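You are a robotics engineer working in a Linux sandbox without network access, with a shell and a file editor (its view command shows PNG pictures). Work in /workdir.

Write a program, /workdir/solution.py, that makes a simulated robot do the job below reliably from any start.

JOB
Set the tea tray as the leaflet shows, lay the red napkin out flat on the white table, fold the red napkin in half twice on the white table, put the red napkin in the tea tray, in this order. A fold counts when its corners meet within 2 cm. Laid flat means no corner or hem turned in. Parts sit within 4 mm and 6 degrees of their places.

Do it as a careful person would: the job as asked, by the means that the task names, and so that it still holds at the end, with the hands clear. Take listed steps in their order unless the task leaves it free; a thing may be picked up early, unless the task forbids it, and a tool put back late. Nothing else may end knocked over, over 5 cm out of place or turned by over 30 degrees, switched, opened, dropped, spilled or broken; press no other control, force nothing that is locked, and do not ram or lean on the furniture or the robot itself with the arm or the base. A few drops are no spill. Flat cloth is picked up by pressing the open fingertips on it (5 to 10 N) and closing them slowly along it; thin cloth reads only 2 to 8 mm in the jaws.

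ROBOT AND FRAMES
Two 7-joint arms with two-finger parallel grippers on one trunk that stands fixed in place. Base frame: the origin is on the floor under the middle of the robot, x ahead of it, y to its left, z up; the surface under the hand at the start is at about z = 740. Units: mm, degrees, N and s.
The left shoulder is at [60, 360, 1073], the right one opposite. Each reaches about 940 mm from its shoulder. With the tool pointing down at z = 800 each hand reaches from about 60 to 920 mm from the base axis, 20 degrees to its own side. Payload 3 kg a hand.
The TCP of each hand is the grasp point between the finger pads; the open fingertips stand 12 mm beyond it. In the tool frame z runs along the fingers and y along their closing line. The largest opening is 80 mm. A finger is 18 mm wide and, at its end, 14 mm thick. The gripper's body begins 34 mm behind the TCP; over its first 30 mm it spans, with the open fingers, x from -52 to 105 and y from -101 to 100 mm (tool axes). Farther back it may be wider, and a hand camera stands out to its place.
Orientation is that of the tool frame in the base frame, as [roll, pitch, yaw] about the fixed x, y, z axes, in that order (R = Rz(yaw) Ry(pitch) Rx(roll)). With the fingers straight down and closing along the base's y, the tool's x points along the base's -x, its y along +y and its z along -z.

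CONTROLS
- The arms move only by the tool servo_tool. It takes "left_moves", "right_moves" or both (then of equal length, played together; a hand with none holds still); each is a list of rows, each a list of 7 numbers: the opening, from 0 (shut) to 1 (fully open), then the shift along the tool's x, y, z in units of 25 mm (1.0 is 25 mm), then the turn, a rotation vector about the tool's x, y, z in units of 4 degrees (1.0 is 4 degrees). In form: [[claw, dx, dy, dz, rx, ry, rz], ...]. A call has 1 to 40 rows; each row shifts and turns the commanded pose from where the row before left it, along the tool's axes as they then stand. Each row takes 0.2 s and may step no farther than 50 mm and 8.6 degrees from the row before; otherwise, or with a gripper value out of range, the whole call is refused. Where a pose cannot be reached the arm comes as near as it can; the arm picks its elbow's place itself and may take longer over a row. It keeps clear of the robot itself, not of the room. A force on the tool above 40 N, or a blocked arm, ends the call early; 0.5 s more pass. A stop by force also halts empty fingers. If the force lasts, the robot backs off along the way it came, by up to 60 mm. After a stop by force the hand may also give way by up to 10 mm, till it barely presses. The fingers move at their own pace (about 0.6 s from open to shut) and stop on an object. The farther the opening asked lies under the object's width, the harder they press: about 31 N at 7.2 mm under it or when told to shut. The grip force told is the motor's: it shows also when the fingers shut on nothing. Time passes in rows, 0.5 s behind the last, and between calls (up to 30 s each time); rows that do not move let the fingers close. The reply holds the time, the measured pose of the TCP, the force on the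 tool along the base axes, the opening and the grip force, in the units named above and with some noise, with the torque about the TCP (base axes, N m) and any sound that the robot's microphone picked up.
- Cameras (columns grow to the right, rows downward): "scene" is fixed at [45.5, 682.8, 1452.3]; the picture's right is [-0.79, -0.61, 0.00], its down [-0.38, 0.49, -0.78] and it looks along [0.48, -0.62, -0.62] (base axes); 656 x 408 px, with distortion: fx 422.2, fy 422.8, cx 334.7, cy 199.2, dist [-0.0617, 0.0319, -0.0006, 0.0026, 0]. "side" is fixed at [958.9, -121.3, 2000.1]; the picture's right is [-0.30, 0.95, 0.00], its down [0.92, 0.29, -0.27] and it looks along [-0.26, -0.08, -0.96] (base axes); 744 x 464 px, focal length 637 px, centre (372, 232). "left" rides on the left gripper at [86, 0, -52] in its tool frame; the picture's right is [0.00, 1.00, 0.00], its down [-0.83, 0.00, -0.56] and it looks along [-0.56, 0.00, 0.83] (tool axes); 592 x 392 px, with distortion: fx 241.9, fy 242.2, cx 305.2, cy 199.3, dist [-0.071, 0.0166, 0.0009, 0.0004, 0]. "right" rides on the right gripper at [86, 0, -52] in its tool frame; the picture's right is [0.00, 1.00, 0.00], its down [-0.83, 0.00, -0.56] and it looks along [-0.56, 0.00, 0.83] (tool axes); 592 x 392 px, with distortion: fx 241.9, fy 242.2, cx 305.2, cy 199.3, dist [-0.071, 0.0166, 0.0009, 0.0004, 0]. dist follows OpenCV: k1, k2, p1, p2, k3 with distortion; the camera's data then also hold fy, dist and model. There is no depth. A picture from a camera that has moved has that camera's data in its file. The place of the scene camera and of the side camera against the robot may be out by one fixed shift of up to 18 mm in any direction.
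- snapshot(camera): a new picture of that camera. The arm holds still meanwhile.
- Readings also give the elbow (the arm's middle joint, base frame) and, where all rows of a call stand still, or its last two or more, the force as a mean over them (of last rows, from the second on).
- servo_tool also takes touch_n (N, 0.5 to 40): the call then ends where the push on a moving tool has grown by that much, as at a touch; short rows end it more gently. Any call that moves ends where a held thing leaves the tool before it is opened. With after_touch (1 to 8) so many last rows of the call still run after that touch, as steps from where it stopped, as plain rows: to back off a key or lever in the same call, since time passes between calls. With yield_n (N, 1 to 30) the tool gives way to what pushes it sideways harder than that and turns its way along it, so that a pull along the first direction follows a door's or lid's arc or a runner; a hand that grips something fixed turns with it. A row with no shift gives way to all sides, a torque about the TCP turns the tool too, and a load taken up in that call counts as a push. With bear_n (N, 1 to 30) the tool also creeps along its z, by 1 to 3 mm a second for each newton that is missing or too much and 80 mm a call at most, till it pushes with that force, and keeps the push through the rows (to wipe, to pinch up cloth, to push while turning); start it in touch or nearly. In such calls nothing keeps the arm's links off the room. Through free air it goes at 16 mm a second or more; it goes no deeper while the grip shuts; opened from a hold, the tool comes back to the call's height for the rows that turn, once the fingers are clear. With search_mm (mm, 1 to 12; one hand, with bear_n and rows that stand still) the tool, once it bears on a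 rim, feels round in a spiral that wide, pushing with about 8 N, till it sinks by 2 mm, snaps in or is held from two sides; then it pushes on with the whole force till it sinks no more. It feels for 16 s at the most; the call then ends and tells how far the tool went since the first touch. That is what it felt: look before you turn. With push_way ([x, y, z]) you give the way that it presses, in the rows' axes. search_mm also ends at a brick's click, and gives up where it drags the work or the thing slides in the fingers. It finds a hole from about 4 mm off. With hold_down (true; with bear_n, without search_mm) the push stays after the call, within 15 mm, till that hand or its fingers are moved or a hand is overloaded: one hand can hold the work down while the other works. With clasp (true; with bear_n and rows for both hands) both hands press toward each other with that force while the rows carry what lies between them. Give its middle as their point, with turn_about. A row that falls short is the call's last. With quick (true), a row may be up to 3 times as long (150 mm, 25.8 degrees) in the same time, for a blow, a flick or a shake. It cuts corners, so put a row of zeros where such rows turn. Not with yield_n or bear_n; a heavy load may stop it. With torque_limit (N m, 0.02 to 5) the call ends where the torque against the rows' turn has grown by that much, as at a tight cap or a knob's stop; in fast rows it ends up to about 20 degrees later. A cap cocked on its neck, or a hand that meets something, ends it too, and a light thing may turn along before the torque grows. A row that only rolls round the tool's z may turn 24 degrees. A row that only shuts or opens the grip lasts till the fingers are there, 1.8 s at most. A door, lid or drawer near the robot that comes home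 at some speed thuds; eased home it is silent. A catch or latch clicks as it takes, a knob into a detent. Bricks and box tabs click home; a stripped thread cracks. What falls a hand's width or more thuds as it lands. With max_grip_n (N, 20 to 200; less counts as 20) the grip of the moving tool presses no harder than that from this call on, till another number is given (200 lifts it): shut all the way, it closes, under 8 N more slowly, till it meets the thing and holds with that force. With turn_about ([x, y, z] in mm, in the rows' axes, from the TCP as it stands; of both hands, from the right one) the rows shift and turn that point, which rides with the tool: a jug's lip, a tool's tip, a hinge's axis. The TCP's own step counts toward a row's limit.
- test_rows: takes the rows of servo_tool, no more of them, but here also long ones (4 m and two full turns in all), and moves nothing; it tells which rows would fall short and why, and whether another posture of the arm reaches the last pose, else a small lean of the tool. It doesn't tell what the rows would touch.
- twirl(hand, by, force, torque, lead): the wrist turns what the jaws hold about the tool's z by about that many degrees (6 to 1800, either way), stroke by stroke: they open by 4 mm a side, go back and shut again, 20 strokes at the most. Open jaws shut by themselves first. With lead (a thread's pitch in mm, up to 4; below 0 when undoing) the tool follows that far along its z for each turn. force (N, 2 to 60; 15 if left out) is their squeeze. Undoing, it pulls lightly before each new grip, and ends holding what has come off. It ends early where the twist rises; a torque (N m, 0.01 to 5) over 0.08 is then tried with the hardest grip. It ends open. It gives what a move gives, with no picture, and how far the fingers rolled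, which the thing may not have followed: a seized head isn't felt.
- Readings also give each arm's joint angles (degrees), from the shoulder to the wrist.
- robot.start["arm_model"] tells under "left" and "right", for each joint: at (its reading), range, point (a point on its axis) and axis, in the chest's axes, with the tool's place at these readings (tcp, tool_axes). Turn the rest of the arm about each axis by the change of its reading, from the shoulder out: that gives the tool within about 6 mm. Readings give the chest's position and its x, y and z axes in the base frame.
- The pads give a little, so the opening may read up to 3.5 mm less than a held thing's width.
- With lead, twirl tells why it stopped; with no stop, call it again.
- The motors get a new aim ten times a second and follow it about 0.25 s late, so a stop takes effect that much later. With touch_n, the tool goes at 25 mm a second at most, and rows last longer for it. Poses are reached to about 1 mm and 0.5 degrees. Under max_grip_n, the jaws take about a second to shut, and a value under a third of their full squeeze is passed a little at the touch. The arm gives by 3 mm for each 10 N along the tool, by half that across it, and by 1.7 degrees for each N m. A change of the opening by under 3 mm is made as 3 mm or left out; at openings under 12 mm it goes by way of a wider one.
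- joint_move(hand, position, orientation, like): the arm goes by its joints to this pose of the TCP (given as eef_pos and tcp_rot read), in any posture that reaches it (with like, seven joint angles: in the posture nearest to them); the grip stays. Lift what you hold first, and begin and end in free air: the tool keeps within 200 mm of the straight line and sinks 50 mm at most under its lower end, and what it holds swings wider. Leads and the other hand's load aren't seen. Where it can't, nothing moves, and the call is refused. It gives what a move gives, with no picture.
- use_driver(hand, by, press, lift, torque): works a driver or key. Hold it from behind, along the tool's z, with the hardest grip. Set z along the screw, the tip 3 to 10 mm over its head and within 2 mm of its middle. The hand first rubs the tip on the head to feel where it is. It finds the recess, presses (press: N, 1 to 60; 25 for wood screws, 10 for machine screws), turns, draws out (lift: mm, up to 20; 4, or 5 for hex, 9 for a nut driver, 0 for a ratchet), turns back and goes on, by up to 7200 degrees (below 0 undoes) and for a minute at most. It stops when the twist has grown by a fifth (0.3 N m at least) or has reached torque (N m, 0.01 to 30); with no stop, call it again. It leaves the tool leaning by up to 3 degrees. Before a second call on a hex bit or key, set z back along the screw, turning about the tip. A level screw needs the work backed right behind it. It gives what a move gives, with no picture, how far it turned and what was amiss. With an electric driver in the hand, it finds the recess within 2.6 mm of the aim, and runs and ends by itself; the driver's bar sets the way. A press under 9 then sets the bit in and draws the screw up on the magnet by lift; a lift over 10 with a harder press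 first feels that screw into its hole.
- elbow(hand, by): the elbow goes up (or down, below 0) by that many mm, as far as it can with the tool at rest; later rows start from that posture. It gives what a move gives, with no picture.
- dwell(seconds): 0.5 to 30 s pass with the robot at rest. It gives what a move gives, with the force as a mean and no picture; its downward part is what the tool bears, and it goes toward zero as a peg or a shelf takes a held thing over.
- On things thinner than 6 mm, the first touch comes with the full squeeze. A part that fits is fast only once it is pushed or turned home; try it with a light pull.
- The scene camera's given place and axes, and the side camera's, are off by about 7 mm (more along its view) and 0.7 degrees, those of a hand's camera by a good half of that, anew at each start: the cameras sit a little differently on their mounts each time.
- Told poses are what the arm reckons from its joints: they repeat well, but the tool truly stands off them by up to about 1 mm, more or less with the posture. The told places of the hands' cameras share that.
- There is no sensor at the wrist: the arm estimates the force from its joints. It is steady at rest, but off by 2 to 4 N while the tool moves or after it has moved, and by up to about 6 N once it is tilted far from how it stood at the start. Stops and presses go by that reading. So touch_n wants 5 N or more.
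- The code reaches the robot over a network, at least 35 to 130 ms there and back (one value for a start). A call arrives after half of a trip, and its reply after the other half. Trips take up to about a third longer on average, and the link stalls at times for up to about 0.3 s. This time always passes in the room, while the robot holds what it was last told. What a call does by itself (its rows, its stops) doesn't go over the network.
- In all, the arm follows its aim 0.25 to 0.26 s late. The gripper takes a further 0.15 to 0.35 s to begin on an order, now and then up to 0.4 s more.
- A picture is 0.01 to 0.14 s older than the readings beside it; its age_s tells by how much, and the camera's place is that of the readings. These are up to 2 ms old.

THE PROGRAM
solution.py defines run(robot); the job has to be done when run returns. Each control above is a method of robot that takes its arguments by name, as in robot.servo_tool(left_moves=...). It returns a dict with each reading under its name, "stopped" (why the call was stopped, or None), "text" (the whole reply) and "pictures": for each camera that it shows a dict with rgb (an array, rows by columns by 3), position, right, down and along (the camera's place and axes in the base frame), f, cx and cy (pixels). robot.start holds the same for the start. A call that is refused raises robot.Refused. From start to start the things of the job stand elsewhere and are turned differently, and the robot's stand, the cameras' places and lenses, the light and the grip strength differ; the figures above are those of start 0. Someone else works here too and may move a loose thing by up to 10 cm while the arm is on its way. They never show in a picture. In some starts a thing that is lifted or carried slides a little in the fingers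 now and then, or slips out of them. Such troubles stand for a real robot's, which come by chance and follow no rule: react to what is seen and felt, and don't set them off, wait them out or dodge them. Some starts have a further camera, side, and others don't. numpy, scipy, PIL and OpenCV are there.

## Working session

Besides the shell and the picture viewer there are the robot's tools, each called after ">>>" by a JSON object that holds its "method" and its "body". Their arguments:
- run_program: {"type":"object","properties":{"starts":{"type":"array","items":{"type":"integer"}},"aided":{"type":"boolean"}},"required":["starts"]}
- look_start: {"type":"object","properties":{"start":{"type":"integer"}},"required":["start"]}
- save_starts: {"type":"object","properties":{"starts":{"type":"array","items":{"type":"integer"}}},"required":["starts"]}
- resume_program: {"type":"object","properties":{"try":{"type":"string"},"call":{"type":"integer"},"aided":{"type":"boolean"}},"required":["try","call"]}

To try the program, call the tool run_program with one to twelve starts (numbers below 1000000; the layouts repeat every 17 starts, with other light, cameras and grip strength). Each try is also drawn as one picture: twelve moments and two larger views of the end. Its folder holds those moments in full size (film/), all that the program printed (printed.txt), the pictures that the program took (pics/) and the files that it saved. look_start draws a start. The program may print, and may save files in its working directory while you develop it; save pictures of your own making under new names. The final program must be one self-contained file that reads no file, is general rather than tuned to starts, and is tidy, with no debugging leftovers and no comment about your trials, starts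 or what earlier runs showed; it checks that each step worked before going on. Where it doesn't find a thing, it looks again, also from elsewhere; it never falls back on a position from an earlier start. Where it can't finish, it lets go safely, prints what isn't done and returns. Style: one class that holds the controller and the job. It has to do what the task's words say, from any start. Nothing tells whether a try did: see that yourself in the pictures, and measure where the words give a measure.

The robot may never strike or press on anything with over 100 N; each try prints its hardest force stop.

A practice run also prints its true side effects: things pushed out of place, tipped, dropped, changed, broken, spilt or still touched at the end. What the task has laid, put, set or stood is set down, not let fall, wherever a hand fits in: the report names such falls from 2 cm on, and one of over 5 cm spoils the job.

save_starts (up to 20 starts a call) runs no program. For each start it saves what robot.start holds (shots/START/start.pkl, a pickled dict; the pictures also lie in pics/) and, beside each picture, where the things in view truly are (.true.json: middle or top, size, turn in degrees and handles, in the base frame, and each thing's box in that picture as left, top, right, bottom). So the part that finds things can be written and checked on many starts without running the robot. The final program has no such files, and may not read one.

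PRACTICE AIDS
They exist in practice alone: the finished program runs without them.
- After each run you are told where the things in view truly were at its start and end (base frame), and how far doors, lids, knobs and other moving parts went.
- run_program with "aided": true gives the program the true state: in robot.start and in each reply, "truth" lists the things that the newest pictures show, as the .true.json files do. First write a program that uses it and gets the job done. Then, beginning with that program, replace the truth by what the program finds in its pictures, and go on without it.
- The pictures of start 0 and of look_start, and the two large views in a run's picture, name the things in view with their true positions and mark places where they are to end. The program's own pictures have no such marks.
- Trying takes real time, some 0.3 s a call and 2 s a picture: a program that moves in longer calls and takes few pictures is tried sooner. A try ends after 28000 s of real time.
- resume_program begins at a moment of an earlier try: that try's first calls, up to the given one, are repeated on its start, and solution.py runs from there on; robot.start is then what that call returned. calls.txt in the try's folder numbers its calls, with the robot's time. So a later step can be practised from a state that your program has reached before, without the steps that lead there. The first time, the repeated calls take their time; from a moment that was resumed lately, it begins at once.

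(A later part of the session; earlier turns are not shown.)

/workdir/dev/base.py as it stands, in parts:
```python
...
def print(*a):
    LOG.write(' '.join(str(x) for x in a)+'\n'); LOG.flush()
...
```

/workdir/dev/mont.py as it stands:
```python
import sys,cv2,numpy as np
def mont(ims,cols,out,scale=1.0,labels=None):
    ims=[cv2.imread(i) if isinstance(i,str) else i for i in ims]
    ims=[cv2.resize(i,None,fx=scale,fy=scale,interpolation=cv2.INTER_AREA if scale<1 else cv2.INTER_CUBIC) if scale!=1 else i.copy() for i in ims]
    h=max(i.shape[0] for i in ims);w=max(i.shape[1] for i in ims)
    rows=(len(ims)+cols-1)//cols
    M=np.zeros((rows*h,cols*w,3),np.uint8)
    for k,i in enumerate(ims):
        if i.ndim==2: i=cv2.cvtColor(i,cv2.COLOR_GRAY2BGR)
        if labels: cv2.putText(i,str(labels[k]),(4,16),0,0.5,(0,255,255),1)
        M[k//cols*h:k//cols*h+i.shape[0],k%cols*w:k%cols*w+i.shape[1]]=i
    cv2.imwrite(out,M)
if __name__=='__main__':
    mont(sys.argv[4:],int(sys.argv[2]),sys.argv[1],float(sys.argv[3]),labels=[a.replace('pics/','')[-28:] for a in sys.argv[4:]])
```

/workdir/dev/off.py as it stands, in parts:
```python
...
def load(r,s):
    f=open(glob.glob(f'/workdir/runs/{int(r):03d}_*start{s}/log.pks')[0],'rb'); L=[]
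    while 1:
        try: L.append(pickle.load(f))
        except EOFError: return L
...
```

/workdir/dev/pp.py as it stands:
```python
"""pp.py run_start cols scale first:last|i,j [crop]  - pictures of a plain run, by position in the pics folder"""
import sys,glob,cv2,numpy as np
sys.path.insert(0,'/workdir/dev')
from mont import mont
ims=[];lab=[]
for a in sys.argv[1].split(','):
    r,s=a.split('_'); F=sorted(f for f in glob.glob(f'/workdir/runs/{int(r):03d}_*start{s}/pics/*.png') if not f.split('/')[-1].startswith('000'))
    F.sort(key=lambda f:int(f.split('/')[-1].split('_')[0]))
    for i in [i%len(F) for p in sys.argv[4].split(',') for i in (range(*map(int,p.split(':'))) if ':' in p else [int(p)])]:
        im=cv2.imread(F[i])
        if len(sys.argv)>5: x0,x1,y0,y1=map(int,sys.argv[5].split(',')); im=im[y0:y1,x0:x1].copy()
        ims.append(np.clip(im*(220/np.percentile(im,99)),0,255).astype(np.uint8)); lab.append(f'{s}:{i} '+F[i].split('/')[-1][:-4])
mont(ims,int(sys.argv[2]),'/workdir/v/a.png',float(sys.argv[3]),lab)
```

View /workdir/v/c.png

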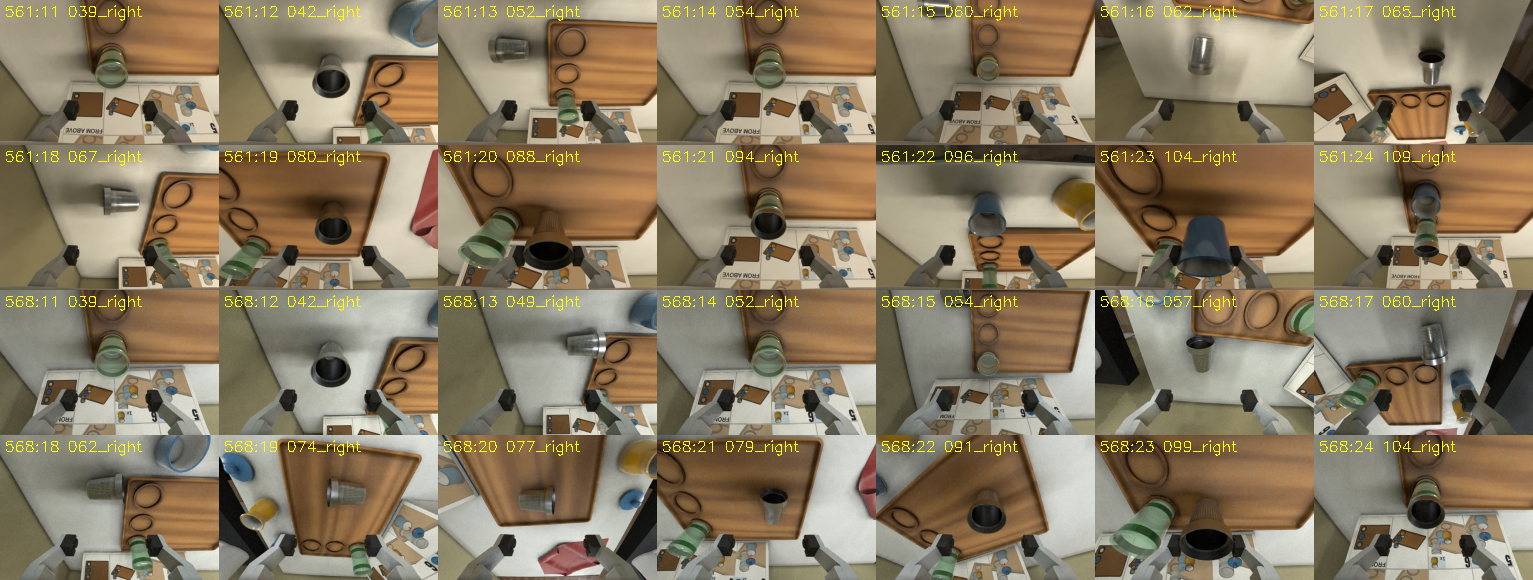

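View /workdir/v/d.png

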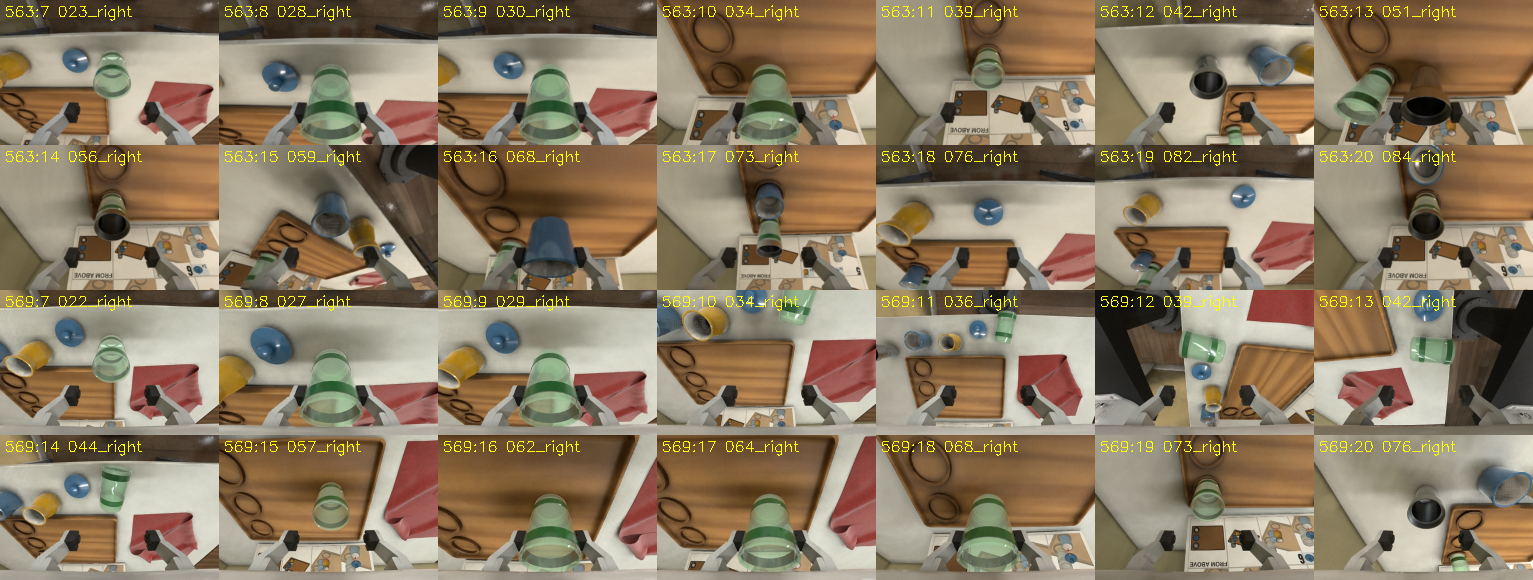

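```bash
cd /workdir; cat > dev/stages.py <<'EOF'
import sys,glob,json,cv2,numpy as np
def plan(f):
    j=json.load(open(f[:-4]+'.json')); im=cv2.imread(f)
    x,y=np.meshgrid(np.arange(240,1000,2.),np.arange(-200,600,2.),indexing='ij')
    P=np.stack([x,y,0*x+742],-1)-np.array(j['position'])
    L=P@np.array([j['right'],j['down'],j['along']]).T
    z=np.maximum(L[...,2],1e-3); a,b=L[...,0]/z,L[...,1]/z; k=j.get('dist',[0]*5); r=np.minimum(a*a+b*b,4)
    g=1+k[0]*r+k[1]*r*r
    u=(a*g*j['f']+j['cx']).astype('f'); v=(b*g*j.get('fy',j['f'])+j['cy']).astype('f')
    o=cv2.remap(im,u,v,cv2.INTER_LINEAR); o=np.clip(o*(220/np.percentile(im,99)),0,255).astype(np.uint8)
    q=o.astype(float)+4
    m=((q[...,2]/q[...,1]>1.55)&(q[...,1]/q[...,0]<1.3)).astype(np.uint8)
    m=cv2.morphologyEx(m,cv2.MORPH_CLOSE,np.ones((5,5)))
    c=cv2.findContours(m,0,1)[0]
    if not c: return o,None
    return o,cv2.minAreaRect(max(c,key=cv2.contourArea))
cols=[]
for s in sys.argv[2:]:
    F=sorted((f for f in glob.glob(f'runs/{sys.argv[1]}_start{s}/pics/*.png') if '/000' not in f),key=lambda f:int(f.split('/')[-1].split('_')[0]))
    F=F[[i for i,f in enumerate(F) if 'left' in f][0]:]
    R=[plan(f) for f in F]; S=[sorted(np.array(r[1])*2) if r else [0,0] for _,r in R]
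    half=[i for i,z in enumerate(S) if 140<z[0]<190 and 290<z[1]<345 and any(min(w)>290 for w in S[:i])][0]
    flat=[i for i,z in enumerate(S[:half]) if z[0]>290][-1]
    quarter=[i for i,z in enumerate(S) if i>half and 140<z[0] and z[1]<195][0]
    t=[]
    for i in (flat,half,quarter):
        o,r=R[i]; c=cv2.resize(cv2.getRectSubPix(o,(220,220),r[0]),(210,210))
        cv2.putText(c,f'{s} {S[i][0]:.0f}x{S[i][1]:.0f}',(3,14),0,0.5,(0,255,255),1); t.append(c)
    cols.append(np.hstack(t))
cv2.imwrite('v/a.png',np.vstack([np.hstack(cols[i:i+2]) for i in range(0,len(cols),2)]))
EOF
python3 dev/stages.py 134 558 559 560 561 562 563 564 565 566 567 568 569; cmp solution.py runs/134_start569/solution.py && echo "solution.py = tested file"; grep -nE "open\(|truth|pickle|imwrite|import os|start [0-9]" solution.py
```

```text
solution.py = tested file
```

View /workdir/v/a.png

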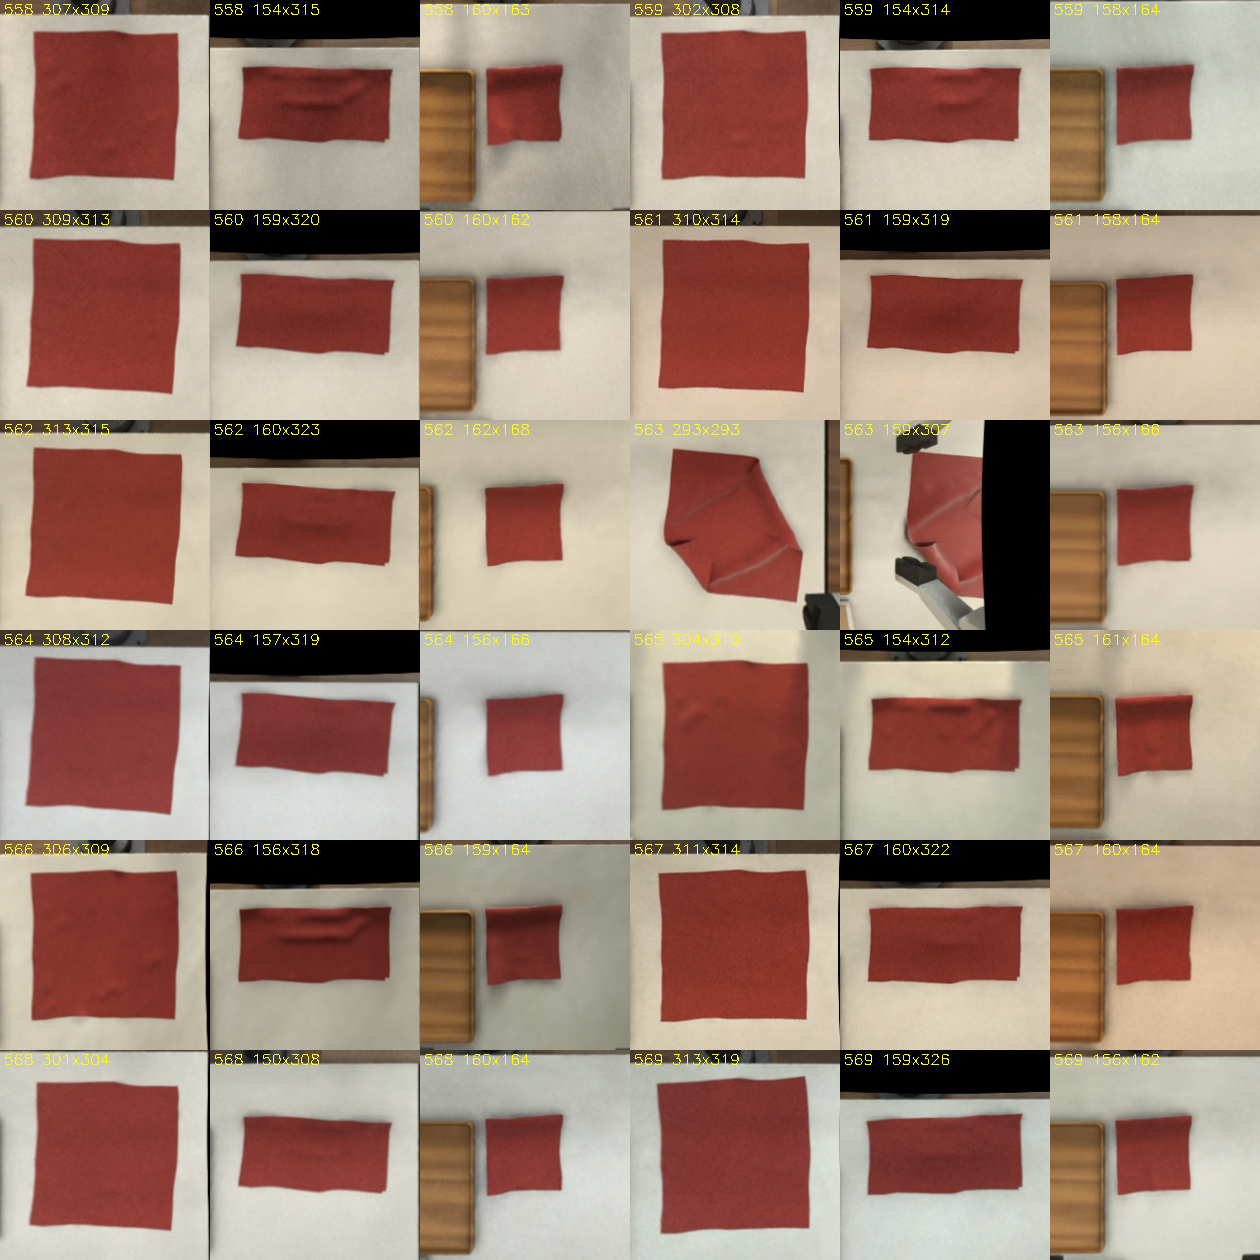

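```bash
cd /workdir; python3 - <<'EOF'
s=open('dev/stages.py').read()
old="any(min(w)>290 for w in S[:i])][0]"
new="any(min(w)>290 for w in S[:i]) and i>7][0]"
assert old in s
s=s.replace(old,new).replace("for s in sys.argv[2:]:","for a in sys.argv[1:]:\n    r,s=a.split('_')").replace("{sys.argv[1]}_start","{r}_start")
open('dev/stages.py','w').write(s)
EOF
python3 dev/stages.py 134_563 132_546 132_547 132_548 132_549 132_550 132_551 132_552 132_554 132_555 132_556 132_557
python3 - <<'EOF'
import glob
for r,S in ((131,range(534,546)),(132,range(546,558))):
  for s in S:
    F=sorted((f for f in glob.glob(f'/workdir/runs/{r}_start{s}/pics/*.png') if '/000' not in f),key=lambda f:int(f.split('/')[-1].split('_')[0]))
    t=''.join(f.split('_')[-1][0] for f in F); print(s,t.find('l'),t)
EOF
```

```text
534 26 rrrrrrrrrrrrrrrrrrrrrrrrrrllllllllllllllllllrrrrrrrrrrrrr
535 33 rrrrrrrrrrrrrrrrrrrrrrrrrrrrrrrrrllllllllllllllllllllllllrrrrrrrrrrrrr
536 26 rrrrrrrrrrrrrrrrrrrrrrrrrrllllllllllllllllllllllllrrrrrrr
537 26 rrrrrrrrrrrrrrrrrrrrrrrrrrlllllllllllllllllllllllllrrrrrrr
538 28 rrrrrrrrrrrrrrrrrrrrrrrrrrrrllllllllllllllllllllllllrrrrrrr
539 26 rrrrrrrrrrrrrrrrrrrrrrrrrrlllllllllllllllllrrrrrrrrrrrrr
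540 28 rrrrrrrrrrrrrrrrrrrrrrrrrrrrllllllllllllllllllllllllllrrrrrrr
541 36 rrrrrrrrrrrrrrrrrrrrrrrrrrrrrrrrrrrrlllllllllllllllllllllllllllrrrrrrr
542 26 rrrrrrrrrrrrrrrrrrrrrrrrrrllllllllllllllllllrrrrrrrrrrrrr
543 28 rrrrrrrrrrrrrrrrrrrrrrrrrrrrllllllllllllllllllrrrrrrrrrrrrr
544 26 rrrrrrrrrrrrrrrrrrrrrrrrrrlllllllllllllllllllllllllrrrrrrr
545 26 rrrrrrrrrrrrrrrrrrrrrrrrrrllllllllllllllllllllllllllrrrrrrr
546 27 rrrrrrrrrrrrrrrrrrrrrrrrrrrlllllllllllllllllllllrrrrrrrrrrrrr
547 26 rrrrrrrrrrrrrrrrrrrrrrrrrrllllllllllllllllllllllllrrrrrrr
548 28 rrrrrrrrrrrrrrrrrrrrrrrrrrrrllllllllllllllllllllrrrrrrrrrrrrr
549 26 rrrrrrrrrrrrrrrrrrrrrrrrrrlllllllllllllllllllllllllrrrrrrrrrrrrrr
550 31 rrrrrrrrrrrrrrrrrrrrrrrrrrrrrrrllllllllllllllllllrrrrrrrrrrrrr
551 37 rrrrrrrrrrrrrrrrrrrrrrrrrrrrrrrrrrrrrlllllllllllllllllllrrrrrrrrrrrrr
552 29 rrrrrrrrrrrrrrrrrrrrrrrrrrrrrlllllllllllllllllrrrrrrrrrrrrr
553 -1 rrrrrrrrrrrrrrrrrrrrrrrrrrrrr
554 26 rrrrrrrrrrrrrrrrrrrrrrrrrrlllllllllllllllllllllllllllllrrrrrrr
555 34 rrrrrrrrrrrrrrrrrrrrrrrrrrrrrrrrrrllllllllllllllllllllllllrrrrrrr
556 28 rrrrrrrrrrrrrrrrrrrrrrrrrrrrllllllllllllllllllrrrrrrrrrrrrr
557 28 rrrrrrrrrrrrrrrrrrrrrrrrrrrrlllllllllllllllllllllllllllrrrrrrr
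```

View /workdir/v/a.png

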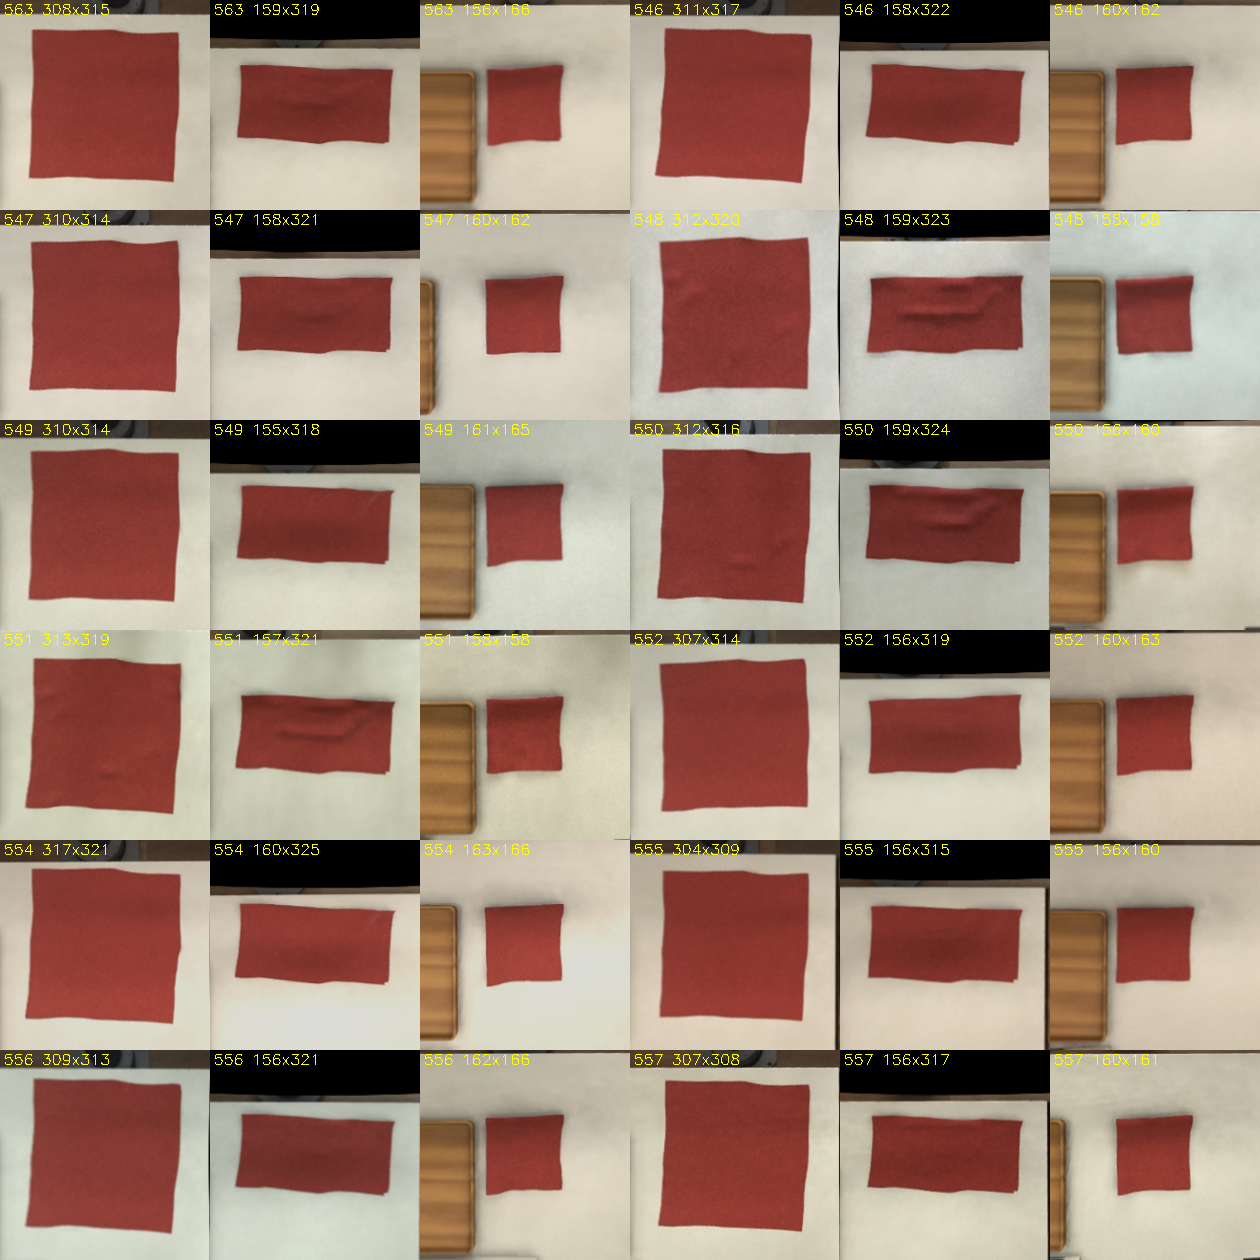

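```bash
cd /workdir; python3 dev/pp.py 132_550,132_551,132_552,132_555 11 0.25 7:29; cp v/a.png v/c.png
```

```text
(no output)
```

View /workdir/v/c.png

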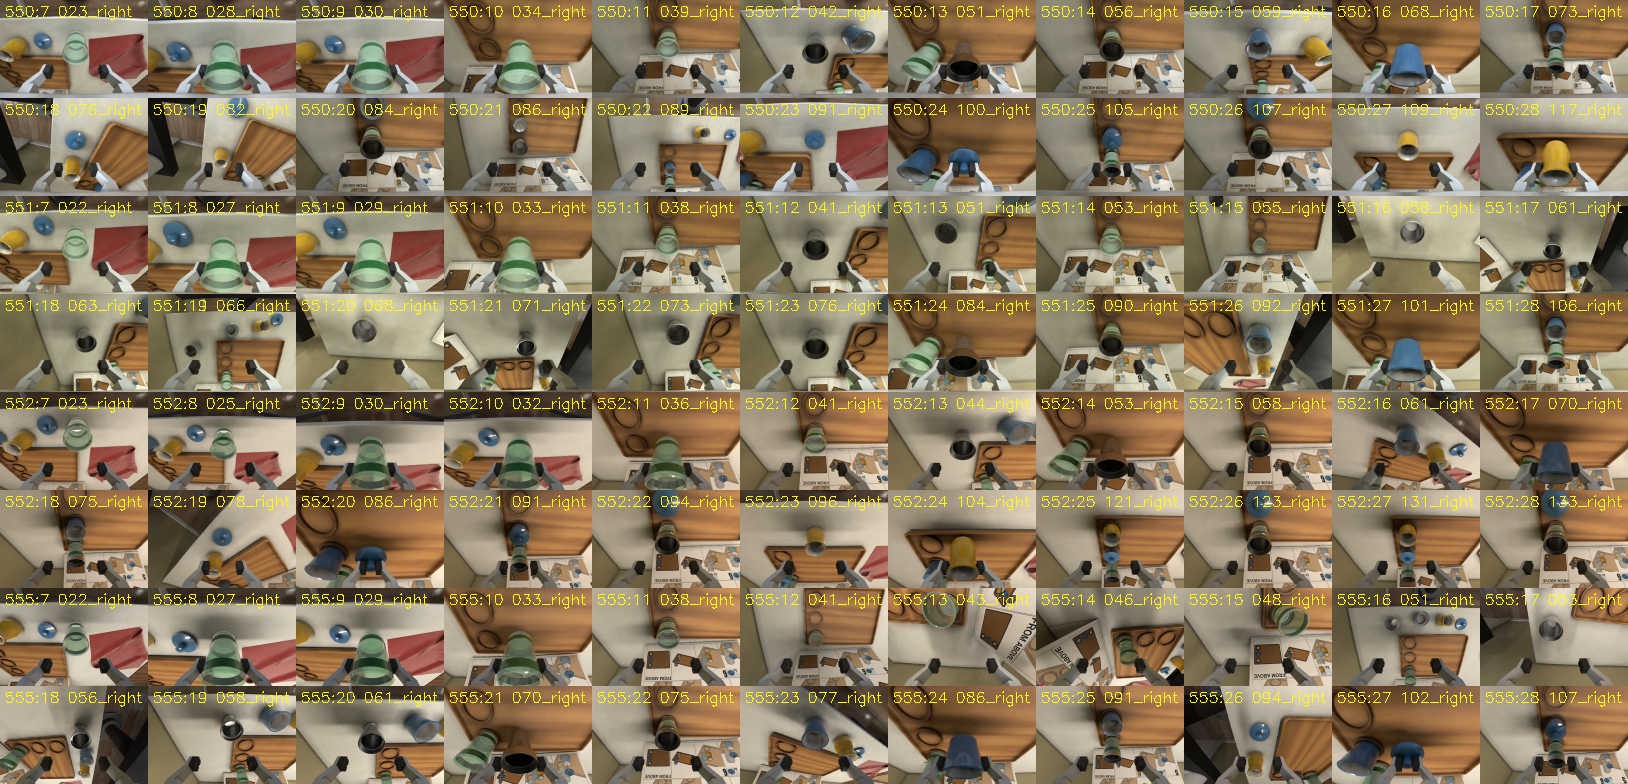

